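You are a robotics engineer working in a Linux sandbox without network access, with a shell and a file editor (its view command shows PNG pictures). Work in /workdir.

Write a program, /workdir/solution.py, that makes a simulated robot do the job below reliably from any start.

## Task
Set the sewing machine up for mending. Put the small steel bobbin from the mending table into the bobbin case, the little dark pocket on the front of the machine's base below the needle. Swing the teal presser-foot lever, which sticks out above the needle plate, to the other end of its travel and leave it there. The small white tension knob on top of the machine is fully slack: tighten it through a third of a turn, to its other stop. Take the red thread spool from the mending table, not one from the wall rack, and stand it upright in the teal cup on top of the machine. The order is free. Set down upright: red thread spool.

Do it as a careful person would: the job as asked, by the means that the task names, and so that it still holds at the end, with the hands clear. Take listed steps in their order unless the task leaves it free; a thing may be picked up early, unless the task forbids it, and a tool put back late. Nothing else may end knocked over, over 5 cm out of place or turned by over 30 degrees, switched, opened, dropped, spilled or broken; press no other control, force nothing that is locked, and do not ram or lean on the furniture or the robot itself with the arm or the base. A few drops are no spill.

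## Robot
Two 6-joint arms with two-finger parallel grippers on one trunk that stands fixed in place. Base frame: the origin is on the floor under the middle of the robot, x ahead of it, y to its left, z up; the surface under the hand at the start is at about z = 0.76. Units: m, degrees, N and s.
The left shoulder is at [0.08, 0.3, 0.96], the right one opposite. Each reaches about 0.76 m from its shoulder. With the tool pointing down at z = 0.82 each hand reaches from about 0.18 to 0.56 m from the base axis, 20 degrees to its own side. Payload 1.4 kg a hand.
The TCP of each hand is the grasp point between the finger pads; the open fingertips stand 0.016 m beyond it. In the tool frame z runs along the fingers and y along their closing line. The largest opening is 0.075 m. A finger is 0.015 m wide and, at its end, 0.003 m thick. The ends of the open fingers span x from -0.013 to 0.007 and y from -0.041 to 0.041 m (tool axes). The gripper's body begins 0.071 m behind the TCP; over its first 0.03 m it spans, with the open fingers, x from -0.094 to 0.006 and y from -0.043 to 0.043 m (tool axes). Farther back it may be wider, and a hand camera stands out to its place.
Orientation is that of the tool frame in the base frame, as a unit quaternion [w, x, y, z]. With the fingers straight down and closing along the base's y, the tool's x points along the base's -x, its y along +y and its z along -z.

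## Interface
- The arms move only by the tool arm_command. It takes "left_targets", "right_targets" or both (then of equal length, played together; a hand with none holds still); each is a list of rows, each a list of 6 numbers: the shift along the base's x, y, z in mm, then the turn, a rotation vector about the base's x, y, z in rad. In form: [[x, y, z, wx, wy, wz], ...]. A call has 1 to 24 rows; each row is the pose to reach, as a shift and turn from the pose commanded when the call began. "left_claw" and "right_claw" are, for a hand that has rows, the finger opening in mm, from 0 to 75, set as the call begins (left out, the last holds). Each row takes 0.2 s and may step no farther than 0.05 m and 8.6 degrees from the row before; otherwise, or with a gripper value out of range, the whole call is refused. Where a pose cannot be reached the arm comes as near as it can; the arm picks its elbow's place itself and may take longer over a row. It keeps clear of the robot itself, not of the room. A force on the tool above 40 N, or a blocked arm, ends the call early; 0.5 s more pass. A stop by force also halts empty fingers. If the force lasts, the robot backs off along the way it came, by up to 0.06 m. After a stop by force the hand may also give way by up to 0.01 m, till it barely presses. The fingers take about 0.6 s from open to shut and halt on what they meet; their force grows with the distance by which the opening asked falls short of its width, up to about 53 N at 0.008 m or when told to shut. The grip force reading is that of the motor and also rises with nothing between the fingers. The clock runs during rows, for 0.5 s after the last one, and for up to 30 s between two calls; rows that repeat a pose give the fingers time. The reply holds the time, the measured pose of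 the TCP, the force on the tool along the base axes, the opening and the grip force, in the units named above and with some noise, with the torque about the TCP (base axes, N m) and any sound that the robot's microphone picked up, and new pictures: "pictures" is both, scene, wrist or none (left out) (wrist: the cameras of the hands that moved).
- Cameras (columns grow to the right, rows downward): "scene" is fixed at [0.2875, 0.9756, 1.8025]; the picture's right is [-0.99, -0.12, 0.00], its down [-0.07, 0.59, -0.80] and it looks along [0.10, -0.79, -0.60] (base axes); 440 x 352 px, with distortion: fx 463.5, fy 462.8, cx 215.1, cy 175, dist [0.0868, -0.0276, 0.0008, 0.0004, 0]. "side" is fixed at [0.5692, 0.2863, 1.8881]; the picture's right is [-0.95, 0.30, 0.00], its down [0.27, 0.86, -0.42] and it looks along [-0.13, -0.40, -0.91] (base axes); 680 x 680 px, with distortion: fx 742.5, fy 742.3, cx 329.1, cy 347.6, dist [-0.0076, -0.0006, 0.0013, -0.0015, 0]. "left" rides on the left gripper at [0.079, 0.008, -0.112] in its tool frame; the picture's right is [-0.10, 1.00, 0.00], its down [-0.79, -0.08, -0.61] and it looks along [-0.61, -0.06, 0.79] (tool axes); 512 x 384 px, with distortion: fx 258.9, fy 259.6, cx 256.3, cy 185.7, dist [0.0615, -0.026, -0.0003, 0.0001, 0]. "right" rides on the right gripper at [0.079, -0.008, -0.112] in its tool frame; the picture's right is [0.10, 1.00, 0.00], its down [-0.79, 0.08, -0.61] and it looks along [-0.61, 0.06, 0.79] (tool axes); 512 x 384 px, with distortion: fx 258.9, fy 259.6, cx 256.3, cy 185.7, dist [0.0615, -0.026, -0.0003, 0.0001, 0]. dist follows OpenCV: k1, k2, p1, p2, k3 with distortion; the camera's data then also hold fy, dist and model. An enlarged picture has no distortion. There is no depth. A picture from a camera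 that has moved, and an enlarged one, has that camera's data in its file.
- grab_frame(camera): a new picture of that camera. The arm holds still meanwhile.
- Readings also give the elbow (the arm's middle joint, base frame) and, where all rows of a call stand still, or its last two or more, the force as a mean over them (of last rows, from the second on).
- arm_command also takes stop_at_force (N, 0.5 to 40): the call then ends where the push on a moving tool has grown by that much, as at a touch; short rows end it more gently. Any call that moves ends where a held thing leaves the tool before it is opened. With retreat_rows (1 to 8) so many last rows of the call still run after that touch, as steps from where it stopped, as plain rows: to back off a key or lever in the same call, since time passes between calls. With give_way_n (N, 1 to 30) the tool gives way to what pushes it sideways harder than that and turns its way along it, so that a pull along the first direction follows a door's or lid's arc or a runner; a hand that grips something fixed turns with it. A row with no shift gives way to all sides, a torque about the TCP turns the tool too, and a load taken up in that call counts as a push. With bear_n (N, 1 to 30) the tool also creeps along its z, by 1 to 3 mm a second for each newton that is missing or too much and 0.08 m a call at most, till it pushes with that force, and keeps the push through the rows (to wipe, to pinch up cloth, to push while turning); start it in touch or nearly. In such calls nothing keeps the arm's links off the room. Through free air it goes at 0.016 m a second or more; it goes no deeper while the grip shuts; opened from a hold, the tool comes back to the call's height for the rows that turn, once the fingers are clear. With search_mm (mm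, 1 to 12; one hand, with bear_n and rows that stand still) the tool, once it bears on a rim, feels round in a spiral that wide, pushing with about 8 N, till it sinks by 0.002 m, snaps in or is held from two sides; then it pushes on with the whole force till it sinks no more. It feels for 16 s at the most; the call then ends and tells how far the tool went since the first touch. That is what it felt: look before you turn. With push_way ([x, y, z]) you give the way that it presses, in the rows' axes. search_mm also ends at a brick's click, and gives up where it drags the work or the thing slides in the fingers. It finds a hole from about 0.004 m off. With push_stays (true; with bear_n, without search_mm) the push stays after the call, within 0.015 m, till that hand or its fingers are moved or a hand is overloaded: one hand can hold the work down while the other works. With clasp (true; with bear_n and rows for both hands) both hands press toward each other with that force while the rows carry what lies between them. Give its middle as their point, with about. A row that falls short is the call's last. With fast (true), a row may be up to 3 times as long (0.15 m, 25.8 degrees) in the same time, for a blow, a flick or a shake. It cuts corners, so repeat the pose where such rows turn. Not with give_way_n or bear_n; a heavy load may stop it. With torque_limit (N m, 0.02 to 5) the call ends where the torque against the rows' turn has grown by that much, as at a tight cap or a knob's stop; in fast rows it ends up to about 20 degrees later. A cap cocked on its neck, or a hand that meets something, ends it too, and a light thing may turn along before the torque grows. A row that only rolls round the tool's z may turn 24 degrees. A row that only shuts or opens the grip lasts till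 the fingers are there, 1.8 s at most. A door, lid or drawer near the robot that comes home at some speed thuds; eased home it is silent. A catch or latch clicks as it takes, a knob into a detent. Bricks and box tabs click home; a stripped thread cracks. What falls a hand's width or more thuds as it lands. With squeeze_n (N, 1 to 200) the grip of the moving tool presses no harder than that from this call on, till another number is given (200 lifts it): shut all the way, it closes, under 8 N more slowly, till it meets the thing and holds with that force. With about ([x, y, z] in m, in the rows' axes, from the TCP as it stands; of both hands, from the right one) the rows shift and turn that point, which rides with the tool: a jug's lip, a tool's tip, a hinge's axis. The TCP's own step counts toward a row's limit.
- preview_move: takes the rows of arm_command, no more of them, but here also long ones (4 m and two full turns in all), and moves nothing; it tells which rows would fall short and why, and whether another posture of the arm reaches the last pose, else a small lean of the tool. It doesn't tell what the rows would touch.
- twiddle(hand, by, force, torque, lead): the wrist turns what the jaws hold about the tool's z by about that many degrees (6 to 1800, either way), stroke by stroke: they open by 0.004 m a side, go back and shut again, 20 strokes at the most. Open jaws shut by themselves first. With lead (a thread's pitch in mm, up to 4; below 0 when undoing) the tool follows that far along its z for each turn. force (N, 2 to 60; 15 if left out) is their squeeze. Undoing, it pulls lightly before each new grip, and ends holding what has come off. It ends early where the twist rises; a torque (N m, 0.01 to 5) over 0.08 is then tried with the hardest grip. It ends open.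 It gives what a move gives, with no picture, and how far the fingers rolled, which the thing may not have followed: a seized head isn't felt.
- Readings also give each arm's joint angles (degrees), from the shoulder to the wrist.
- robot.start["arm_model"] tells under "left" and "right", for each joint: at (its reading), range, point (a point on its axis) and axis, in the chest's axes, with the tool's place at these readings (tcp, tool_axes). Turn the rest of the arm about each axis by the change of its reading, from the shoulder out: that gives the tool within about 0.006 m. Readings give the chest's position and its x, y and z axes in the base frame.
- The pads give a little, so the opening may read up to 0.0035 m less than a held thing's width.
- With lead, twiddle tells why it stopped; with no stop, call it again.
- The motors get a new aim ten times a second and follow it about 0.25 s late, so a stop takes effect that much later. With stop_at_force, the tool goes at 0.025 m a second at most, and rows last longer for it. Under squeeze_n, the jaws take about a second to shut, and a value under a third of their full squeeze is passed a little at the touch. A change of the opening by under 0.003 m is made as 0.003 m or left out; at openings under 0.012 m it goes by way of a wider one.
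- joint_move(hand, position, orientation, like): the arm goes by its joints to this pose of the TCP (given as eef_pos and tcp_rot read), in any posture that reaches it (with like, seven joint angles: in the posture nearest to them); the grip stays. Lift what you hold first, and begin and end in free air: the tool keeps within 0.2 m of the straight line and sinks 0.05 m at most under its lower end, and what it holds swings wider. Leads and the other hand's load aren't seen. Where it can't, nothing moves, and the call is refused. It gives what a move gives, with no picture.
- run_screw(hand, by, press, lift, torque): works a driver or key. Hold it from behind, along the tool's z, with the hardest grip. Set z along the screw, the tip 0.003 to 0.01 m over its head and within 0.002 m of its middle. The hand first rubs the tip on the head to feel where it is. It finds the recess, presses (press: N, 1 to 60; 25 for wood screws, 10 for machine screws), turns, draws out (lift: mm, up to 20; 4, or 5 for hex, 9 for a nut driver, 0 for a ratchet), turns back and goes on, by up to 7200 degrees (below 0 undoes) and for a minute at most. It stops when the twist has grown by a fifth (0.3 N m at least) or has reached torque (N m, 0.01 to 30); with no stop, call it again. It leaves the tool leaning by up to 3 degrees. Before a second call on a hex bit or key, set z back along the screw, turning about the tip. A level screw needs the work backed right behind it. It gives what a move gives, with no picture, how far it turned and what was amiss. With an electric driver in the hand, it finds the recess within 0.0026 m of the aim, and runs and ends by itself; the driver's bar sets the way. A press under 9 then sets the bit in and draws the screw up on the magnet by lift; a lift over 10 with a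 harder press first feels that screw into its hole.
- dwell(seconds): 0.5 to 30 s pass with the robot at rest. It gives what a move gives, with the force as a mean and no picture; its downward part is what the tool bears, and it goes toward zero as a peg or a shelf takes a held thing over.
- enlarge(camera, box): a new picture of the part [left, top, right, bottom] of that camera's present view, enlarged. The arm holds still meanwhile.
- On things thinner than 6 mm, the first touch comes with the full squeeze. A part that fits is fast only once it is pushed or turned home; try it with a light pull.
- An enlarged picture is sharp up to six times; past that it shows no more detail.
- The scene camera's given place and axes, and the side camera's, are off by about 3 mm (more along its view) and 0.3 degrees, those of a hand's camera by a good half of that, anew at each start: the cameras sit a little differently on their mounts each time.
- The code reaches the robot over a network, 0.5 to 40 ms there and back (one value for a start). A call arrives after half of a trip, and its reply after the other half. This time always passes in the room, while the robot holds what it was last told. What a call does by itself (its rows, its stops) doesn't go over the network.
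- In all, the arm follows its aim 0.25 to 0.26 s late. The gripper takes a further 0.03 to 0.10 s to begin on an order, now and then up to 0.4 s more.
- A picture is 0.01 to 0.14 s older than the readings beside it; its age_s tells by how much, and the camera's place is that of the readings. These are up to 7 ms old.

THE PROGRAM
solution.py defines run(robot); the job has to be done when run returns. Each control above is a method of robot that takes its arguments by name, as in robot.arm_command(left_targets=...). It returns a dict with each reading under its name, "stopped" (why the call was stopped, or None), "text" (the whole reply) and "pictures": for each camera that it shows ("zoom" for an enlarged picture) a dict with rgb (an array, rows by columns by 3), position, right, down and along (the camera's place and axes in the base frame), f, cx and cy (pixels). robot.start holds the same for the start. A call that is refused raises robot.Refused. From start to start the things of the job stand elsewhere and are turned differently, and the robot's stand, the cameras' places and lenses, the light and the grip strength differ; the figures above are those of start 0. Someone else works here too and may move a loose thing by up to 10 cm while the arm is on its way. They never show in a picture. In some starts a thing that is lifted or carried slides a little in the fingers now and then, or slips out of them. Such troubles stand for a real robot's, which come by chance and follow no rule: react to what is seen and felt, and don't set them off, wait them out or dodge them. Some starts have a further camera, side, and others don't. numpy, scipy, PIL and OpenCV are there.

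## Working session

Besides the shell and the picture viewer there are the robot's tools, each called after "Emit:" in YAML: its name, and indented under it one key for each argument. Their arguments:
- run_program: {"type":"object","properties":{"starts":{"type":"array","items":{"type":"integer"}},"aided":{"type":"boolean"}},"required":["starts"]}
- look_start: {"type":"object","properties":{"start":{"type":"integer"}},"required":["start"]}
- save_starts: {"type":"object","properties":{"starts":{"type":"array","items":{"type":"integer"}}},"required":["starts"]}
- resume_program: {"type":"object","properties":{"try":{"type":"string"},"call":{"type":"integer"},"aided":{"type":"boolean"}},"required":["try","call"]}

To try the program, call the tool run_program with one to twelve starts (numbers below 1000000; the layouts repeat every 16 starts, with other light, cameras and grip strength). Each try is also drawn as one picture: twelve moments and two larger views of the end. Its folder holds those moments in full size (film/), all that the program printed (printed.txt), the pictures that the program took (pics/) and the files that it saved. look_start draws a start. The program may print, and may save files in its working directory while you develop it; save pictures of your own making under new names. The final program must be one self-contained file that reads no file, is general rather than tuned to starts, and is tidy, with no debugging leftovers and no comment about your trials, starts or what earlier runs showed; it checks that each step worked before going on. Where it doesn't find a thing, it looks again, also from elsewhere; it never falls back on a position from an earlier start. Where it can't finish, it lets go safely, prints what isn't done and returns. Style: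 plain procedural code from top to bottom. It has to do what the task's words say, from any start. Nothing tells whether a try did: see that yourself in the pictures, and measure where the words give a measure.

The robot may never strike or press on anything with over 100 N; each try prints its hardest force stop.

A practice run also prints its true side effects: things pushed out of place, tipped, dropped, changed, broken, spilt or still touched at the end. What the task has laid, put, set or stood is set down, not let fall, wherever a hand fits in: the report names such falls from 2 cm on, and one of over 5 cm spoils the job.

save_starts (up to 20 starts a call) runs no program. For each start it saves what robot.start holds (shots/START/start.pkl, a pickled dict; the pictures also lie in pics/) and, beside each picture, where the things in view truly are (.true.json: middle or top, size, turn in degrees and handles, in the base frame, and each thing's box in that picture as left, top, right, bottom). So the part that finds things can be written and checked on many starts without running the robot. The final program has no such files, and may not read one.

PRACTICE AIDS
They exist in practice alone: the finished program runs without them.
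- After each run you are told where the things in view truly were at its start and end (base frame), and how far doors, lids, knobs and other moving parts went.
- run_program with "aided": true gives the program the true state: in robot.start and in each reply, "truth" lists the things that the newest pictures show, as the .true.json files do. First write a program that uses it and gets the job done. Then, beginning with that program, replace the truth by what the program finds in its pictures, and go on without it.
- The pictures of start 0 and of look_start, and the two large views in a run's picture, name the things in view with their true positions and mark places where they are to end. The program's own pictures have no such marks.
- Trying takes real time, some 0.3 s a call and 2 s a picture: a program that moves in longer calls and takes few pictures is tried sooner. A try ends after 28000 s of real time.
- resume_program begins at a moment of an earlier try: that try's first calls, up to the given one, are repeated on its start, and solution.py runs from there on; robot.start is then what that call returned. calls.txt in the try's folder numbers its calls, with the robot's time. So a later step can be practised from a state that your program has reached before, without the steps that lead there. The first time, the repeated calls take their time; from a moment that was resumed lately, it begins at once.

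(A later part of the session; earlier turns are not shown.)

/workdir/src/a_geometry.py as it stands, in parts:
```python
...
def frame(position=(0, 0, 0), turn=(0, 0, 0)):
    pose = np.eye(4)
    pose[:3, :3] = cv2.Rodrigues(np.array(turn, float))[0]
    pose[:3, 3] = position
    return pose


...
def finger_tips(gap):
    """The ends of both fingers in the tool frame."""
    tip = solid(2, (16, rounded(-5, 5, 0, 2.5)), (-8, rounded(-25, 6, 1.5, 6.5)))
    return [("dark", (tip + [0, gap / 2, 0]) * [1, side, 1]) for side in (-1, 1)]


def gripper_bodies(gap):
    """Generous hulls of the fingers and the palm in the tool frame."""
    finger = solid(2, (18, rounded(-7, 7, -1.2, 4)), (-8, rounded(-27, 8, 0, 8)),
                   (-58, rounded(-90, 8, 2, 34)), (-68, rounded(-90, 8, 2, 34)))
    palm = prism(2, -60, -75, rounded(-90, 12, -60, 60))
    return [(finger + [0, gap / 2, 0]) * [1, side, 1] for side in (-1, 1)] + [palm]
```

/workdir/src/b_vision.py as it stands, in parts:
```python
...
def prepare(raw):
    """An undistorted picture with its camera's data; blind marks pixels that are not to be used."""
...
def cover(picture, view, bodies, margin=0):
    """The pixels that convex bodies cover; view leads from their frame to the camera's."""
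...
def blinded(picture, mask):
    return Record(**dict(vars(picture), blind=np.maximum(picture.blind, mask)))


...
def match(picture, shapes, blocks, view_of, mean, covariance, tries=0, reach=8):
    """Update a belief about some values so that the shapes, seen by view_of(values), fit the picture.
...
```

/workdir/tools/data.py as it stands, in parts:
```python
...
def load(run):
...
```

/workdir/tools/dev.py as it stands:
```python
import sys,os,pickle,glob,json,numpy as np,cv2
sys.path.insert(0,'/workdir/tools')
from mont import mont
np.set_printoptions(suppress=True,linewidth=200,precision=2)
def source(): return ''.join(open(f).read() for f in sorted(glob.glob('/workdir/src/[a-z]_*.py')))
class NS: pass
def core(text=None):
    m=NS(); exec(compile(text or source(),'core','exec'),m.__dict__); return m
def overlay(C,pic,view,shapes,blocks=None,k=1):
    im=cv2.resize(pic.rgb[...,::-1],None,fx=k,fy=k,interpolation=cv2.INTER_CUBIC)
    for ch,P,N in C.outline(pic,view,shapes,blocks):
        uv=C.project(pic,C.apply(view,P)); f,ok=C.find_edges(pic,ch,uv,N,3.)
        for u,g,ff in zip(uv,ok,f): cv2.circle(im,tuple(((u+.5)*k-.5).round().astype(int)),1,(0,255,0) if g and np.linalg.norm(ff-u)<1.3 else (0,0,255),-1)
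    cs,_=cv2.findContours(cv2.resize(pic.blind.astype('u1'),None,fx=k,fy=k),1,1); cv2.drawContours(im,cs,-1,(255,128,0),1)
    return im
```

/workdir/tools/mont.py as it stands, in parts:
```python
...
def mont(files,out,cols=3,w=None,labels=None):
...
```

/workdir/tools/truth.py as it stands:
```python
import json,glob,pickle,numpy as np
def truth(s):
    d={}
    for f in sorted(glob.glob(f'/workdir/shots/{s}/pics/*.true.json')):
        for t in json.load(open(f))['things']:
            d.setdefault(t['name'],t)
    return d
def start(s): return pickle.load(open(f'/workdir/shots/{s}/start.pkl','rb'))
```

```bash
cd /workdir && python3 -c "
import sys; sys.path.insert(0,'tools')
from truth import *
import json
T=truth(0)
for k,v in T.items(): print(json.dumps(v))
s=start(0); print(json.dumps(s['arm_model']['right'])); print(s['text'][:1500])
"; ls runs/005_start14/pics runs/006_start4/pics | head -80; cat tools/mont.py
```

```text
{"name": "wound bobbin", "centre": [0.39, 0.032, 0.766], "size": [0.021, 0.018, 0.012], "yaw": -129.0, "tilt": 0, "foot_top_z": [0.76, 0.771], "box": [-12, 126, -2, 144]}
{"name": "sewing machine bobbin case", "top": [0.543, 0.046, 0.792], "size": [0.028, 0.028], "yaw": -90.0}
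{"name": "sewing machine foot lever", "centre": [0.589, 0.002, 0.948], "handles": [[0.568, 0.002, 0.948]], "moves": "turns", "axis": [0.0, -1.0, 0.0], "pivot": [0.648, 0.002, 0.948], "now": 0.0, "shut_open": [0.0, 35.0]}
{"name": "sewing machine tension dial", "centre": [0.658, -0.04, 1.06], "handles": [[0.658, -0.04, 1.064]], "moves": "turns", "axis": [0.0, 0.0, -1.0], "pivot": [0.658, -0.04, 1.05], "now": 0.0, "shut_open": [0.0, 120.0]}
{"name": "red thread spool", "centre": [0.372, -0.269, 0.787], "size": [0.03, 0.03, 0.055], "yaw": 171.0, "tilt": 0, "foot_top_z": [0.76, 0.815]}
{"name": "sewing machine spool cup", "top": [0.668, -0.19, 1.052], "size": [0.036, 0.036], "yaw": -90.0}
{"name": "blue thread spool", "centre": [0.448, -0.35, 0.787], "size": [0.03, 0.03, 0.055], "yaw": 0.0, "tilt": 0, "foot_top_z": [0.76, 0.815]}
{"name": "denim patch", "centre": [0.447, 0.243, 0.761], "corners": [[0.408, 0.319, 0.761], [0.384, 0.193, 0.761], [0.488, 0.166, 0.761], [0.513, 0.292, 0.761]], "top_z": 0.763, "own_corners": [[0.488, 0.166, 0.761], [0.513, 0.292, 0.761], [0.408, 0.319, 0.761], [0.384, 0.193, 0.761]], "lies_open": 1.0, "box": [142, 104, 280, 205]}
{"name": "white thread spool", "centre": [0.458, -0.39, 0.787], "size": [0.03, 0.03, 0.055], "yaw": 0.0, "tilt": 0, "foot_top_z": [0.76, 0.815]}
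{"name": "sewing machine power switch", "centre": [0.556, -0.25, 0.796], "handles": [[0.55, -0.25, 0.801]], "moves": "turns", "axis": [0.0, 1.0, 0.0], "pivot": [0.557, -0.25, 0.796], "now": -0.0, "shut_open": [0.0, 20.0]}
{"name": "sewing machine stitch dial", "centre": [0.581, -0.225, 0.9], "handles": [[0.576, -0.225, 0.9]], "moves": "turns", "axis": [1.0, 0.0, 0.0], "pivot": [0.59, -0.225, 0.9], "now": 0.0, "shut_open": [0.0, 120.0]}
{"name": "sewing machine hand wheel", "centre": [0.658, -0.302, 1.0], "handles": [[0.658, -0.303, 1.0]], "moves": "turns", "axis": [0.0, -1.0, 0.0], "pivot": [0.658, -0.3, 1.0], "now": -0.0, "shut_open": [0.0, 360.0]}
{"name": "bobbin winder spindle", "centre": [0.6, -0.48, 0.8], "moves": "turns", "axis": [0.0, 0.0, 1.0], "pivot": [0.6, -0.48, 0.8], "now": -0.0, "shut_open": [0.0, 360.0]}
{"name": "bobbin winder button", "centre": [0.56, -0.52, 0.797], "handles": [[0.56, -0.52, 0.8]], "moves": "slides", "axis": [0.0, 0.0, -1.0], "now": -0.0, "shut_open": [0.0, 0.003]}
{"name": "sewing machine", "centre": [0.633, -0.1, 0.916], "size": [0.39, 0.211, 0.312], "yaw": -90.0, "tilt": 0, "foot_top_z": [0.76, 1.072], "box": [-12, 251, 131, 379]}
{"name": "bobbin winder", "centre": [0.588, -0.52, 0.788], "size": [0.15, 0.09, 0.056], "yaw": -90.0, "tilt": 0, "foot_top_z": [0.76, 0.816]}
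{"at": [0.3, 26.83, 0.0, 93.23, 59.73, 89.64, -0.34], "range": [[-148.0, 173.0], [-88.0, 118.0], [0.0, 0.0], [2.0, 175.0], [-88.0, 88.0], [2.0, 178.0], [-118.0, 118.0]], "point": [[0.06, -0.3, -0.0409], [0.08, -0.2999, 0.0], [0.08, -0.2999, 0.0], [0.1992, -0.2992, 0.2356], [0.4413, -0.298, 0.1647], [0.481, -0.2978, 0.0909], [0.4416, -0.2978, 0.0554]], "axis": [[0.0, 0.0, 1.0], [-0.0052, 1.0, 0.0], [0.0, 0.0, 0.0], [-0.0052, 1.0, 0.0], [-0.0052, 1.0, 0.0], [-1.0, -0.0052, -0.0035], [0.0035, 0.0063, -1.0]], "slides": [false, false, false, false, false, false, false], "tcp": [0.3981, -0.2975, -0.0757], "tool_axes": [[-0.9999, -0.0112, -0.0036], [-0.0112, 0.9999, 0.0062], [0.0035, 0.0063, -1.0]]}
time: 0.0
left_eef_pos: [0.3985, 0.2995, 0.885]
left_tcp_rot: [0.004, 0.005, 1.0, 0.003]
left_force: [-0.4, 0.2, 1.2]
left_moment: [0.0, 0.01, 0.02]
left_finger_gap: 0.0749
left_grasp_force: 0.0
left_joint angles: [0.3, 26.6, 0.0, 93.3, 59.6, 90.4, -0.3]
left_elbow: [0.198, 0.299, 1.1961]
right_eef_pos: [0.3981, -0.2974, 0.8841]
right_tcp_rot: [0.002, -0.005, 1.0, 0.004]
right_force: [-0.6, -0.2, -0.7]
right_moment: [0.03, 0.0, 0.04]
right_finger_gap: 0.0749
right_grasp_force: 0.1
right_joint angles: [0.3, 26.8, 0.0, 93.2, 59.7, 89.6, -0.3]
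right_elbow: [0.199, -0.299, 1.1958]
chest position: [0.0, -0.0, 0.9601]
chest axes: [[1.0, 0.0, 0.0], [0.0, 1.0, 0.0], [0.0, 0.0, 1.0]]
runs/005_start14/pics:
000_left.json
000_left.png
000_right.json
000_right.png
000_scene.json
000_scene.png
000_side.json
000_side.png
005_zoom.json
005_zoom.png
007_zoom.json
007_zoom.png
008_zoom.json
008_zoom.png
011_right.json
011_right.png
012_zoom.json
012_zoom.png
013_zoom.json
013_zoom.png
014_zoom.json
014_zoom.png

runs/006_start4/pics:
000_left.json
000_left.png
000_right.json
000_right.png
000_scene.json
000_scene.png
000_side.json
000_side.png
001_zoom.json
001_zoom.png
002_zoom.json
002_zoom.png
003_zoom.json
003_zoom.png
004_zoom.json
004_zoom.png
005_zoom.json
005_zoom.png
006_zoom.json
006_zoom.png
008_right.json
008_right.png
010_right.json
010_right.png
011_zoom.json
011_zoom.png
014_right.json
014_right.png
015_zoom.json
015_zoom.png
017_right.json
017_right.png
018_zoom.json
018_zoom.png
021_right.json
021_right.png
022_zoom.json
022_zoom.png
024_right.json
024_right.png
025_zoom.json
025_zoom.png
027_right.json
027_right.png
030_right.json
030_right.png
031_zoom.json
031_zoom.png
033_right.json
033_right.png
036_left.json
036_left.png
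038_left.json
038_left.png
040_zoom.json
import sys,cv2,numpy as np,os
def mont(files,out,cols=3,w=None,labels=None):
    ims=[cv2.imread(f) if isinstance(f,str) else f for f in files]
    w=w or ims[0].shape[1]
    ims=[cv2.resize(i,(w,int(i.shape[0]*w/i.shape[1])),interpolation=cv2.INTER_AREA if i.shape[1]>w else cv2.INTER_CUBIC) for i in ims]
    h=max(i.shape[0] for i in ims)
    o=[]
    for k,(i,f) in enumerate(zip(ims,files)):
        b=np.zeros((h,w,3),np.uint8); b[:i.shape[0]]=i
        l=labels[k] if labels else (os.path.basename(f)[:-4] if isinstance(f,str) else '')
        cv2.putText(b,str(l),(3,14),0,0.45,(0,255,255),1); o.append(b)
    while len(o)%cols: o.append(np.zeros_like(o[0]))
    cv2.imwrite(out,np.vstack([np.hstack(o[i:i+cols]) for i in range(0,len(o),cols)]))
if __name__=='__main__':
    mont(sys.argv[4:],sys.argv[1],int(sys.argv[2]),int(sys.argv[3]))
```

View /workdir/start0/pics/000_side.png

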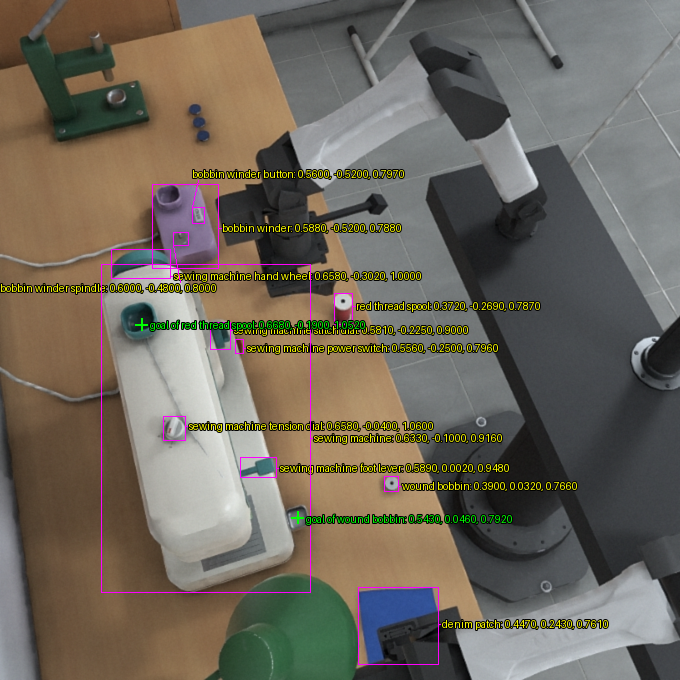

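View /workdir/start0/pics/000_scene.png

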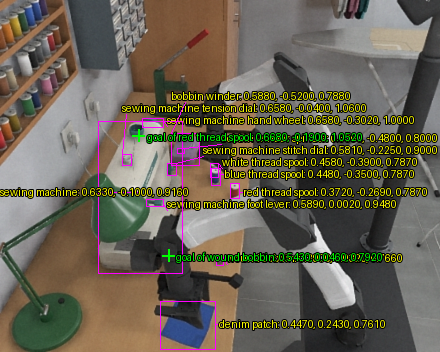

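```bash
cd /workdir && python3 - <<'E'
import sys; sys.path.insert(0,'tools')
from dev import *; from data import load
V,T,L=load('006_start4')
ims=[];lab=[]
for v in V:
    if v['cam'] in('left','right') and not v['zoom']:
        ims.append(v['rgb'][::-1,::-1,::-1].copy()); lab.append(v['tag']+v['cam'])
mont(ims,'tmp/m.png',5,380,lab)
for e in L:
    if e['name']=='arm_command' and e['reply']['pictures']:
        h='left' if e['tag'][0]=='l' else 'right'
        print(e['tag'],((np.array(e['state'][h+'_eef_pos'])-V[0]['O'])*1000).round(0),e['state'][h+'_joint angles'])
E
```

```text
r0 [-251.  -50.  250.] [24.7, -1.0, 0.0, 102.9, 43.2, 92.5, 3.9]
r1 [-200.  -51.  300.] [23.5, -9.1, 0.0, 113.4, 15.7, 97.7, 4.5]
r2 [-99. -90. 329.] [13.7, 7.1, 0.0, 94.1, 14.8, 93.6, 1.7]
r3 [-18. -91. 348.] [11.0, 26.2, 0.0, 65.0, 24.6, 90.7, 0.2]
r4 [-81.  19. 335.] [21.1, 14.5, 0.0, 90.3, 3.2, 81.7, -2.8]
r5 [-10.  51. 336.] [21.3, 32.4, 0.0, 66.6, 7.1, 81.2, -2.7]
r6 [-202.  -51.  298.] [21.5, -8.1, 0.0, 111.2, 19.5, 91.2, 1.0]
r7 [-200.  -49.  118.] [21.8, 8.0, 0.0, 137.8, -20.9, 91.9, 1.2]
r8 [-269. -201.  199.] [-0.2, 10.8, 0.0, 96.7, 62.7, 89.8, -0.1]
l0 [-270.  200.  219.] [34.5, 1.3, 0.0, 107.4, 37.3, 98.4, 12.0]
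l1 [-222.  160.   96.] [36.6, 18.4, 0.0, 122.4, -4.1, 101.7, 11.7]
l2 [-147.  169.   87.] [30.8, 28.7, 0.0, 113.6, -11.8, 102.1, 10.1]
l4 [-180.  140.  240.] [34.8, 10.2, 0.0, 103.8, 11.8, 98.0, 5.5]
l5 [-119.  120.  322.] [32.9, 13.3, 0.0, 95.1, -0.5, 97.6, 2.2]
l6 [-39.  80. 338.] [31.8, 33.5, 0.0, 64.6, 7.6, 96.5, 2.1]
```

View /workdir/tmp/m.png

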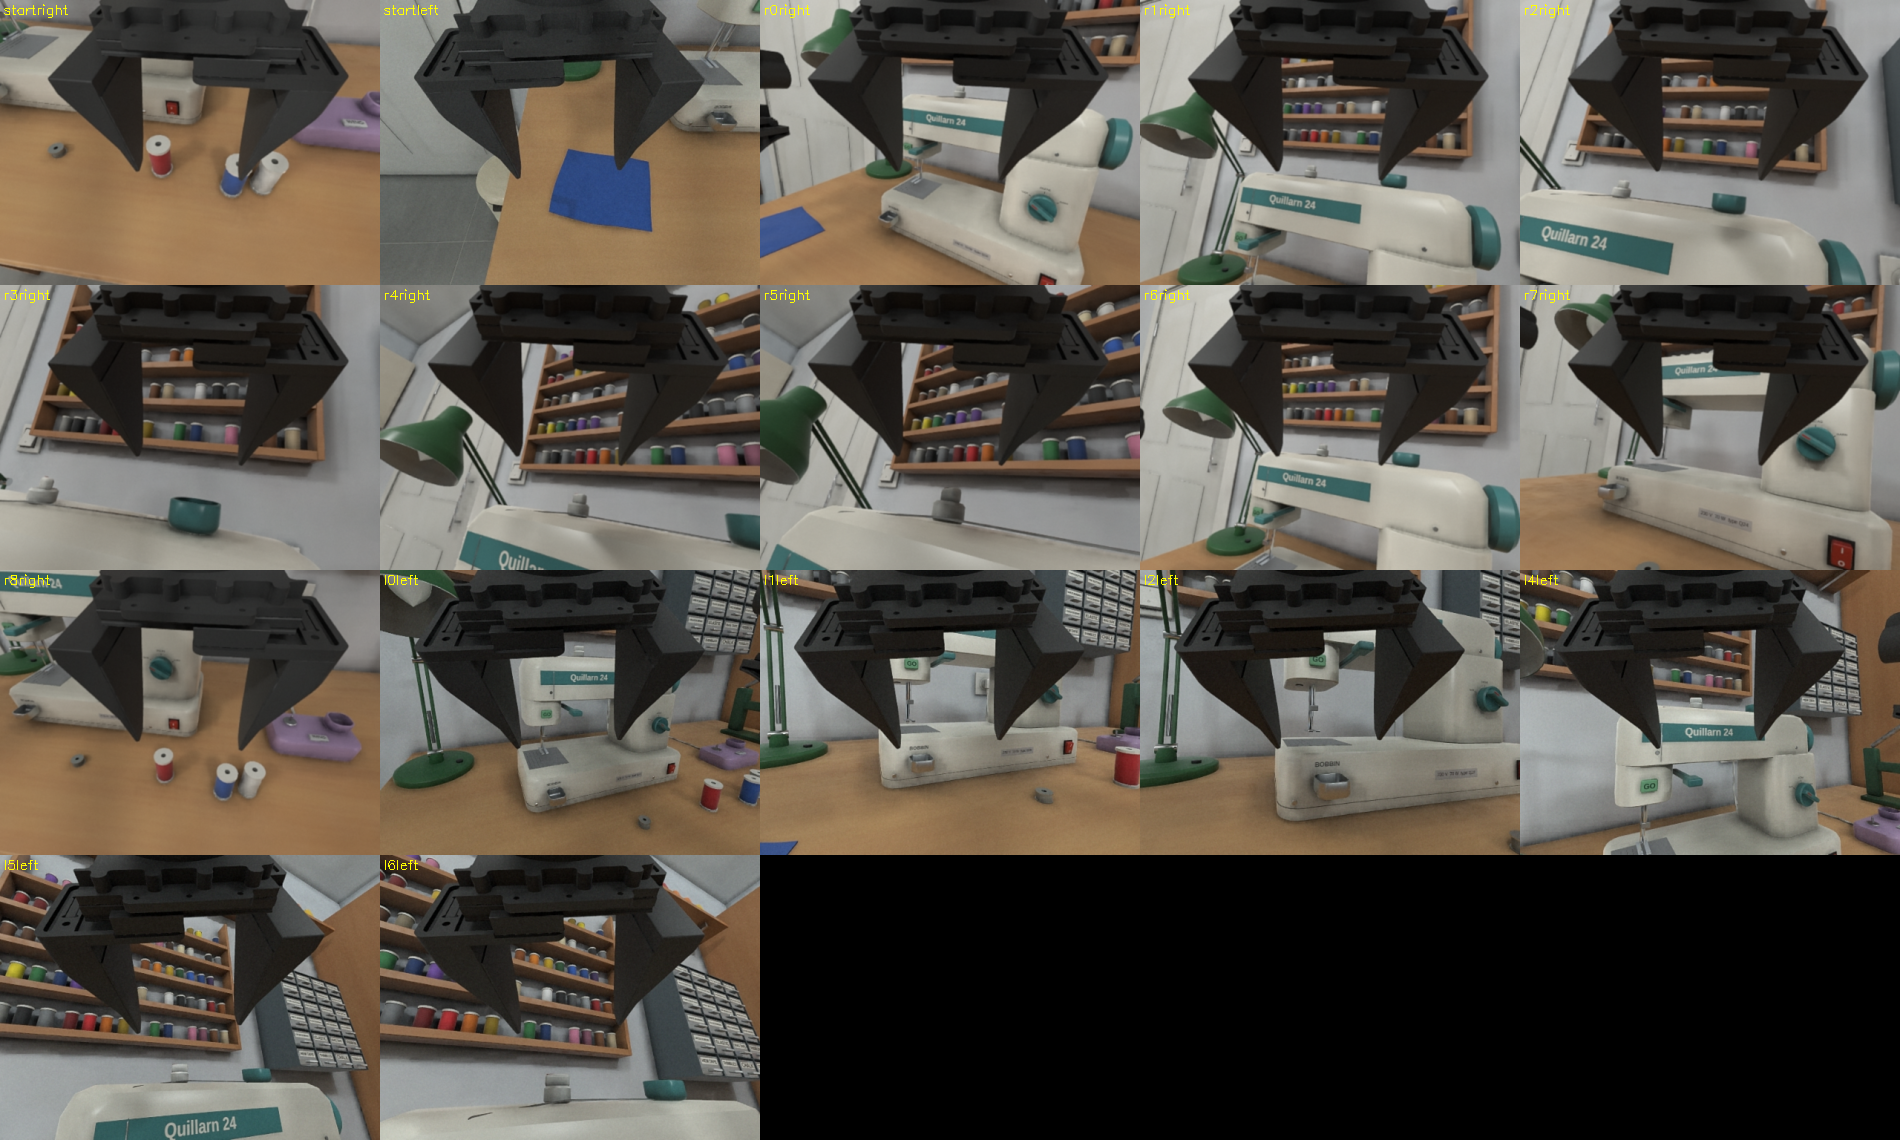

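```bash
cd /workdir && cat > tools/t6.py <<'E'
from dev import *; from truth import *
from scipy.spatial.transform import Rotation as Rot
C=core()
def tool(st,h):
    q=st[h+'_tcp_rot']; T=np.eye(4); T[:3,:3]=Rot.from_quat([q[1],q[2],q[3],q[0]]).as_matrix(); T[:3,3]=st[h+'_eef_pos']; return T
if __name__=='__main__':
  ims=[]; M={'left':[],'right':[]}
  for s in sorted(map(int,os.listdir('shots'))):
    st=start(s)
    for h in('left','right'):
        p=C.prepare(st['pictures'][h]); m=C.inverse(tool(st,h))@p.pose
        M[h].append(np.r_[m[:3,3]*1000,np.degrees(Rot.from_matrix(m[:3,:3]).as_rotvec()),p.focal,p.centre,st[h+'_finger_gap']*1000])
        if s in(1,2,5):
            im=overlay(C,C.blinded(p,C.cover(p,C.inverse(m),C.gripper_bodies(0.075))*0),C.inverse(m),C.finger_tips(st[h+'_finger_gap']),k=4)
            mk=C.cover(p,C.inverse(m),C.gripper_bodies(0.075)); cs,_=cv2.findContours(cv2.resize(mk.astype('u1'),None,fx=4,fy=4),1,1); cv2.drawContours(im,cs,-1,(255,128,0),2)
            ims.append(im[480:1536,160:1900])
  for h in M: a=np.array(M[h]); print(h,a.mean(0),a.std(0))
  mont(ims[:4],'tmp/m.png',2,950)
E
python3 tools/t6.py
```

```text
left [  78.83    7.74 -112.94  -28.46  -31.38   91.77  258.9   259.6   256.3   185.7    74.99] [0.48 0.46 0.18 0.07 0.06 0.06 0.   0.   0.   0.   0.07]
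right [  78.98   -7.81 -112.4   -30.56  -27.72   81.08  258.9   259.6   256.3   185.7    74.99] [0.48 0.52 0.18 0.07 0.07 0.07 0.   0.   0.   0.   0.07]
```

View /workdir/tmp/m.png

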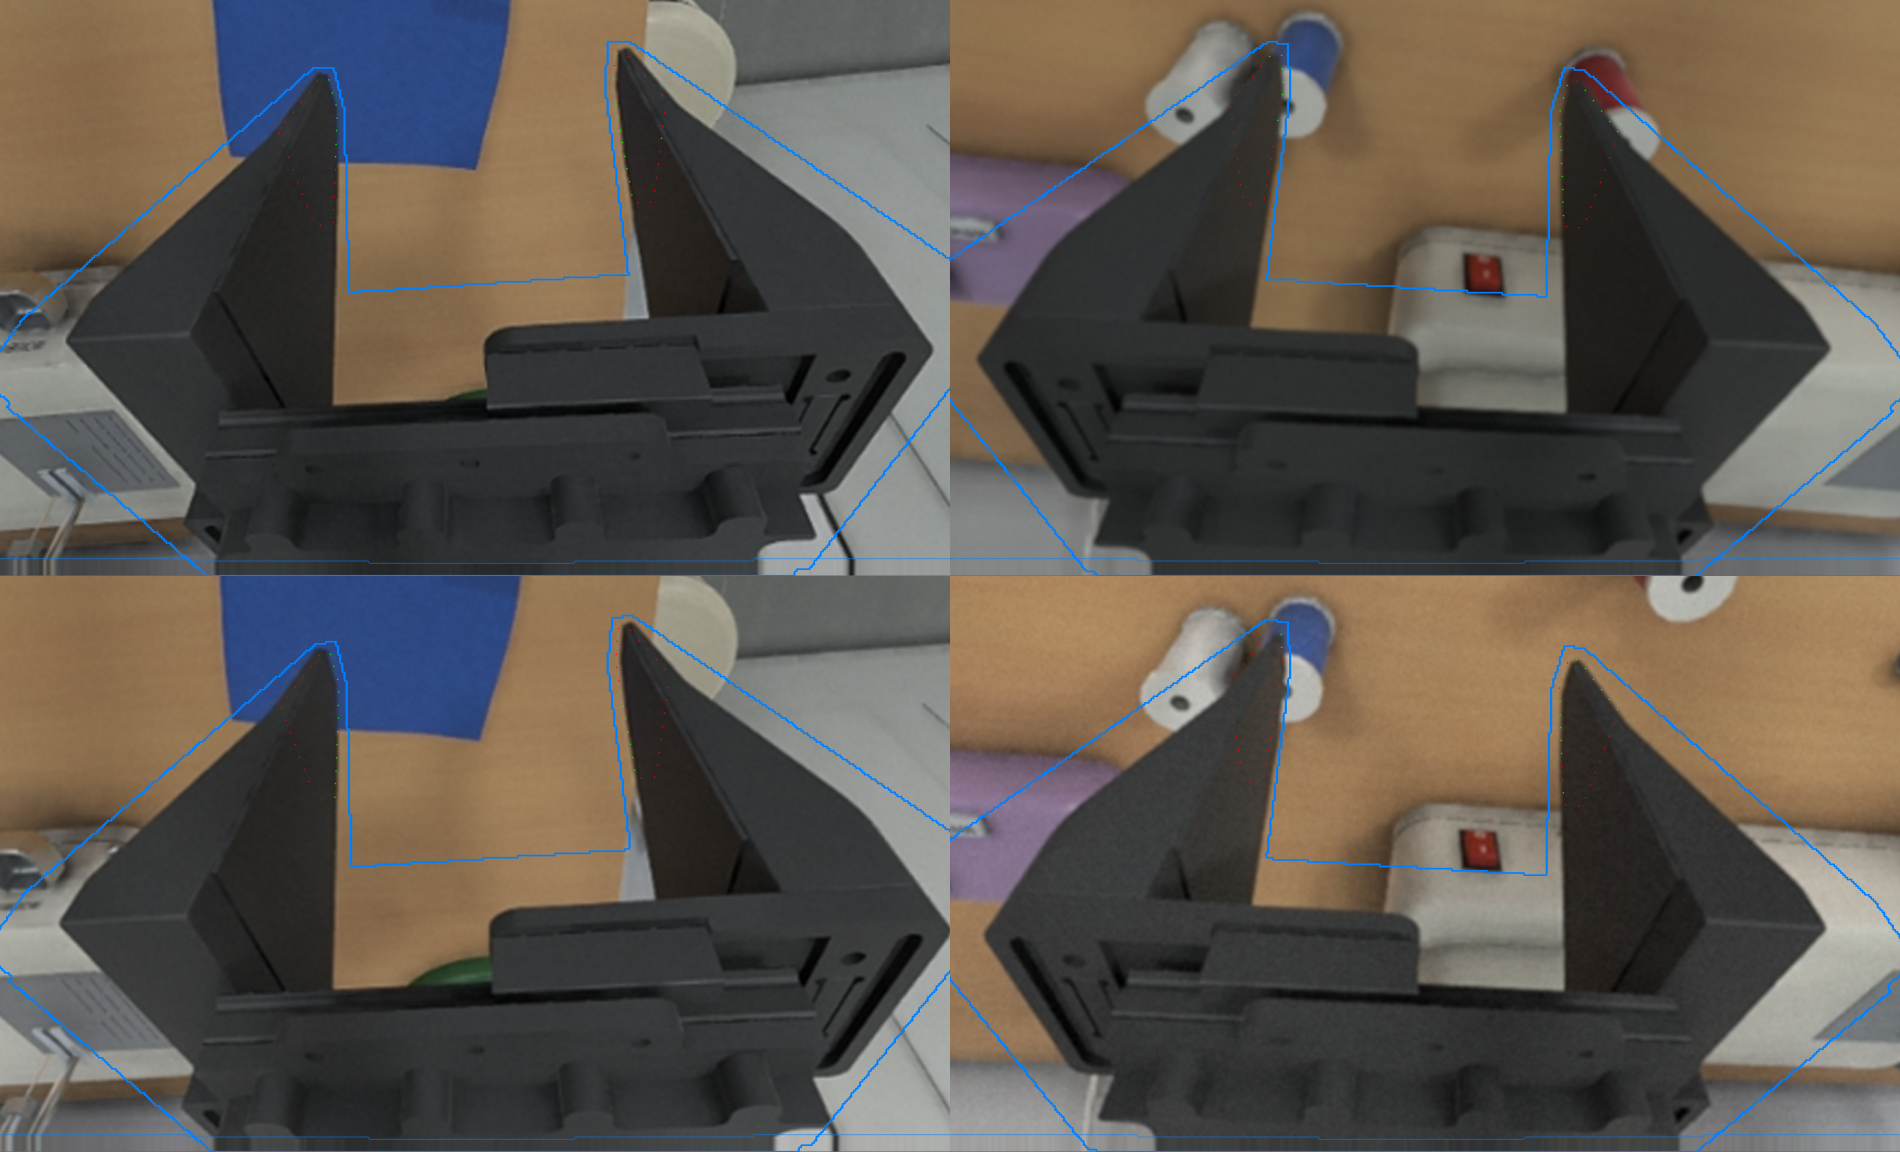

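```bash
cd /workdir && cat > tools/t7.py <<'E'
from t6 import *
from data import load
V,T,L=load('006_start4')
for v in V:
    if v['cam'] in('left','right') and not v['zoom']:
        p=C.prepare(v); m=C.inverse(tool(v['state'],v['cam']))@p.pose; print(v['tag'],v['cam'],m[:3,3]*1000,np.degrees(Rot.from_matrix(m[:3,:3]).as_rotvec()))
print(V[0]['position'],V[0]['right'],[v['position'] for v in V if v['cam']=='left'][:2])
# mean picture of the tips
acc={}
for s in sorted(map(int,os.listdir('shots'))):
    st=start(s)
    for h in('left','right'):
        p=C.prepare(st['pictures'][h]); m=C.inverse(tool(st,h))@p.pose; g=st[h+'_finger_gap']
        r=C.match(p,C.finger_tips(g),None,lambda v:C.inverse(m@C.frame(v[:3],v[3:])),np.zeros(6),np.diag([.002,.002,.003,.003,.003,.003])**2,reach=8)
        acc.setdefault(h,[]).append(np.r_[r.values*1000,r.hits,r.share])
for h in acc: a=np.array(acc[h]); print(h,a.mean(0),a.std(0),a.min(0),a.max(0))
E
python3 tools/t7.py
```

```text
start right [  79.29   -7.01 -112.39] [-30.62 -27.75  81.11]
start left [  79.38    7.44 -113.06] [-28.38 -31.48  91.78]
r0 right [  78.77   -6.71 -112.43] [-30.47 -27.73  81.14]
r1 right [  79.07   -7.13 -112.16] [-30.54 -27.8   81.04]
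r2 right [  78.65   -7.2  -112.29] [-30.52 -27.67  81.12]
r3 right [  78.95   -6.7  -112.44] [-30.57 -27.86  81.05]
r4 right [  78.91   -6.74 -112.53] [-30.47 -27.75  81.03]
r5 right [  79.19   -7.17 -112.25] [-30.54 -27.75  81.07]
r6 right [  78.9    -6.83 -112.59] [-30.45 -27.81  81.15]
r7 right [  78.68   -7.18 -112.31] [-30.61 -27.79  81.07]
r8 right [  79.25   -6.56 -112.07] [-30.52 -27.83  81.08]
l0 left [  78.97    7.07 -113.05] [-28.51 -31.47  91.77]
l1 left [  78.93    7.18 -113.02] [-28.49 -31.51  91.76]
l2 left [  78.5     7.22 -113.37] [-28.4  -31.38  91.76]
l4 left [  78.6     7.39 -113.1 ] [-28.32 -31.5   91.75]
l5 left [  78.55    6.65 -113.03] [-28.54 -31.41  91.73]
l6 left [  78.51    7.01 -113.02] [-28.41 -31.4   91.77]
[0.46 0.13 1.92] [-1.   -0.07  0.  ] [array([0.32, 0.31, 1.01]), array([0.26, 0.15, 1.03])]
left [ 0.36  0.49  0.26 -0.26  0.15  0.03 25.42  0.49] [1.08 0.85 1.27 0.29 0.39 0.16 1.46 0.03] [-1.92 -1.3  -2.27 -0.75 -0.66 -0.29 23.    0.45] [ 2.28  1.83  3.02  0.36  0.82  0.52 28.    0.54]
right [ 0.12  0.9  -0.01 -0.37  0.02  0.03 23.47  0.45] [0.68 1.07 1.71 0.35 0.25 0.2  2.09 0.04] [-1.3  -1.75 -3.39 -1.01 -0.45 -0.33 18.    0.35] [ 1.73  2.87  3.45  0.51  0.69  0.48 27.    0.52]
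```

```bash
cd /workdir && tail -25 tools/t3b.py; timeout 500 python3 tools/t3b.py 2>&1 | tail -30; cat tools/t4.py; python3 tools/t4.py 2>&1 | tail -50
```

```text
  L=load(run)[2]
  for h in('right','left'):
    m=L[0]['reply']['arm_model'][h]; gs=[g for g in G if g['key'].startswith(run+h[0]) and not g['fixed'] and g['ims'][0]['run']==run]
    for g in gs:
        g['q']=np.array(g['ims'][0]['state'][h+'_joint angles']); g['tau']=grav(m,g['q']); g['te']=text(m,g['q'],g['ims'][0]['state'],h); g['dir']=lastdir(L,g['ims'][0]['state'],h); g['xm'],g['H']=meas(g,X[g['key']][0],(3,3),g['cov'])
    pred=lambda g,t,e=0:campose(g['ims'][0],m,g['q'],t[:6]+t[6:12]*g['tau']+e,t[12:18])
    sig=np.r_[[3]*6,.01,.3,.3,.5,.5,.5,[.0015]*3,[.003]*3]
    use=[g for g in gs if g['key'][-2:] in('r0','r1','r6','l0','l1','l4','l5')]
    for rnd in range(2):
        for g in use: w,U=np.linalg.eigh(g['H']); g['S']=(U*np.sqrt(np.maximum(w,0))).T
        n=len(use)
        r=least_squares(lambda t:np.concatenate([t[:18]/sig,t[18:]/0.3]+[g['S']@(pred(g,t,t[18+6*i:24+6*i])-g['xm']) for i,g in enumerate(use)]),np.zeros(18+6*n),x_scale=np.r_[sig,[.15]*6*n])
        t=r.x
        if rnd==0:
            for g in gs:
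                g['xp']=pred(g,t); g['xm'],g['H']=meas(g,g['xp'],(12,8,5,3,3),hand_cov(g['ims'][0],.002,.008))
            use=gs
    0 and print(run,h,'off',t[:6].round(1),'k',t[7:12].round(2),'mount',(t[12:15]*1000).round(1),np.degrees(t[15:18]).round(2))
    ALL.append((t[18:].reshape(-1,6),np.array([g['te'] for g in use]),np.array([g['dir'] for g in use])))
    E=t[18:].reshape(-1,6); 0 and print('    rms e',np.sqrt((E**2).mean(0)).round(2),'| cam pos corr',[round(float(np.linalg.norm(pred(g,t,e)[:3]-pred(g,t)[:3])*1000),1) for g,e in zip(use,E)], 'first-round err',[round(float(np.linalg.norm(pred(g,t,e)[:3]-g['xp'][:3])*1000),1) for g,e in zip(use,E)])

E,T,D=[np.vstack([a[k]-a[k].mean(0) for a in ALL]) for k in range(3)]
for j in range(6): print(j,'corr tau',np.corrcoef(E[:,j],T[:,j])[0,1].round(2),'slope',np.polyfit(T[:,j],E[:,j],1)[0].round(3),'std tau',T[:,j].std().round(2),'corr dir',np.corrcoef(E[:,j],D[:,j])[0,1].round(2),np.polyfit(D[:,j],E[:,j],1)[0].round(3))
print(np.c_[ALL[0][0][:,0],ALL[0][1][:,0],ALL[0][2][:,0],ALL[0][0][:,4],ALL[0][1][:,4],ALL[0][2][:,4]].round(2))

0 corr tau 0.51 slope 0.266 std tau 0.32 corr dir -0.6 -0.111
1 corr tau 0.26 slope 0.053 std tau 0.63 corr dir 0.04 0.005
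2 corr tau -0.12 slope -0.015 std tau 1.32 corr dir -0.09 -0.016
3 corr tau -0.06 slope -0.013 std tau 0.86 corr dir -0.09 -0.02
4 corr tau 0.16 slope 0.229 std tau 0.12 corr dir 0.14 0.027
5 corr tau -0.1 slope -0.413 std tau 0.05 corr dir -0.31 -0.077
[[-0.15 -0.23  1.    0.77  0.08  1.  ]
 [ 0.09  0.75 -0.   -0.35 -0.31  1.  ]
 [-0.06  0.1  -1.   -0.24 -0.   -1.  ]
 [ 0.13  0.02 -1.   -0.05  0.05 -1.  ]
 [-0.46 -0.63  1.    0.11  0.23 -1.  ]
 [ 0.12  0.03 -1.   -0.05 -0.04 -1.  ]
 [-0.03 -0.27  1.   -0.23  0.05  1.  ]
 [ 0.33 -0.01 -0.   -0.    0.13  0.  ]]
import sys; sys.path.insert(0,'tools')
from data import *; from kin import *
np.set_printoptions(suppress=True,linewidth=200,precision=2)
def series(run,h):
    L=pickle.load(open(glob.glob(f'runs/{run}*/log.pkl')[0],'rb')); m=L[0]['reply']['arm_model'][h]; st=L[0]['state']
    q=np.array(st[h+'_joint angles']); p,R=fk(m,q); out=[]; qc=q
    for e in L:
        if e['name']=='arm_command' and h+'_targets' in e['args']:
            r=np.array(e['args'][h+'_targets'][-1]); p=p+r[:3]/1000; R=rv(r[3:])@R
            qn=np.array(e['state'][h+'_joint angles']); qc2,err=ik(m,p,R,qn)
            out.append(((qc2-qc)[IDX],(qn-q)[IDX],(qc2-qn)[IDX],e['state'][h+'_force'],err)); q=qn; qc=qc2
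    return out
if __name__=='__main__':
  for a,b,c,F,err in series('006_start4','right'): print('dcmd',a.round(1),'dq',b.round(1),'e',c,F,round(err,1))
dcmd [ 24.4 -27.6   9.5 -16.9   2.2   4.1] dq [ 23.8 -27.2   9.5 -16.6   1.7   3.5] e [ 0.57 -0.45 -0.01 -0.27  0.52  0.6 ] [1.1, -2.0, -1.8] 0.0
dcmd [ 0.5 -0.4 -0.1 -0.2  0.5  0.6] dq [ 0.6 -0.6  0.1 -0.2  0.4  0.7] e [ 0.52 -0.28 -0.21 -0.24  0.66  0.5 ] [2.2, 0.3, -0.8] 0.0
dcmd [ -1.   -7.7  10.3 -27.2   5.2   0.3] dq [ -0.2  -7.4   9.9 -27.1   5.4   0.9] e [-0.23 -0.61  0.21 -0.38  0.47 -0.07] [1.2, 0.5, 1.6] 0.0
dcmd [-0.9 -0.6  0.5 -0.1 -0.5 -0.5] dq [-1.  -0.7  0.6 -0.4 -0.2 -0.3] e [-0.09 -0.47  0.08 -0.11  0.18 -0.24] [1.2, 0.7, -1.6] 0.0
dcmd [ -9.9  16.1 -19.4  -0.8  -4.5  -2.8] dq [ -9.9  14.8 -18.6  -0.7  -4.2  -2.9] e [-0.1   0.84 -0.75 -0.17 -0.1  -0.18] [-4.7, 0.5, -3.5] 0.0
dcmd [ 0.   1.2 -1.   0.3 -0.3 -0. ] dq [ 0.1  1.4 -0.7 -0.2  0.1  0.1] e [-0.19  0.63 -1.    0.28 -0.46 -0.32] [-6.5, -1.9, -4.4] 0.0
dcmd [ -2.4  19.1 -29.    9.9  -2.5  -1.1] dq [ -2.3  18.7 -29.    9.7  -2.4  -1. ] e [-0.34  1.05 -0.95  0.52 -0.6  -0.43] [-8.1, -0.6, -4.4] 0.0
dcmd [-0.2  0.1  0.7 -0.2 -0.  -0.1] dq [-0.4  0.4 -0.1  0.1 -0.5 -0.5] e [-0.13  0.79 -0.19  0.21 -0.11 -0.06] [-1.1, 0.4, 0.5] 0.0
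dcmd [ 10.1 -11.4  25.  -21.3  -9.1  -3. ] dq [ 10.1  -9.7  24.1 -20.3  -8.5  -2.6] e [-0.12 -0.88  0.73 -0.78 -0.67 -0.5 ] [6.6, 2.6, 2.7] 0.0
dcmd [ 0.  -1.6  0.5 -0.6 -0.7 -0.4] dq [ 0.  -2.   1.2 -1.1 -0.5 -0.4] e [-0.09 -0.51  0.05 -0.31 -0.85 -0.51] [4.8, 1.1, 0.5] 0.0
dcmd [  0.3  17.6 -23.2   3.7   0.1   0.4] dq [  0.2  16.3 -22.4   3.1  -0.3  -0.1] e [ 0.01  0.83 -0.77  0.29 -0.4  -0.04] [-4.9, -2.3, -2.3] 0.0
dcmd [ 0.1  1.4 -1.1  0.8  0.4  0.5] dq [ 0.   1.6 -1.3  0.8 -0.2  0.2] e [ 0.06  0.67 -0.59  0.26  0.15  0.29] [-3.2, -1.6, -0.3] 0.0
dcmd [  0.2 -40.4  45.   11.3  10.    3.6] dq [  0.  -39.3  44.5  10.3   9.7   3.4] e [ 0.26 -0.41 -0.05  1.23  0.46  0.51] [4.8, 1.8, 2.4] 0.0
dcmd [ 0.3 -1.1 -0.1  1.7  0.5  0.2] dq [ 0.2 -1.2  0.1  2.1  0.3  0.3] e [ 0.31 -0.3  -0.29  0.79  0.69  0.38] [4.2, 0.9, 0.6] 0.0
dcmd [  0.   15.5  26.7 -39.8   0.1  -0. ] dq [  0.3  14.1  26.6 -38.4   0.6   0.2] e [ 0.06  1.1  -0.15 -0.62  0.22  0.15] [1.0, -0.5, 3.7] 0.0
dcmd [-0.2  1.9 -0.3 -1.3 -0.5 -0.3] dq [ 0.   2.   0.  -2.   0.1  0. ] e [-0.14  0.99 -0.46  0.04 -0.36 -0.17] [-2.3, -2.7, 2.2] 0.0
dcmd [-21.8   2.2 -40.7  83.4  -1.8  -1.3] dq [-21.6   2.7 -41.   83.5  -2.3  -0.9] e [-0.3   0.53 -0.14 -0.04  0.19 -0.53] [-6.7, 1.1, -3.0] 0.0
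dcmd [-0.3 -0.3  0.1  0.1  0.4 -0.3] dq [-0.4  0.1 -0.1  0.1  0.2 -0.4] e [-0.18  0.14  0.02 -0.04  0.4  -0.44] [-0.8, 1.1, -0.2] 0.0
```

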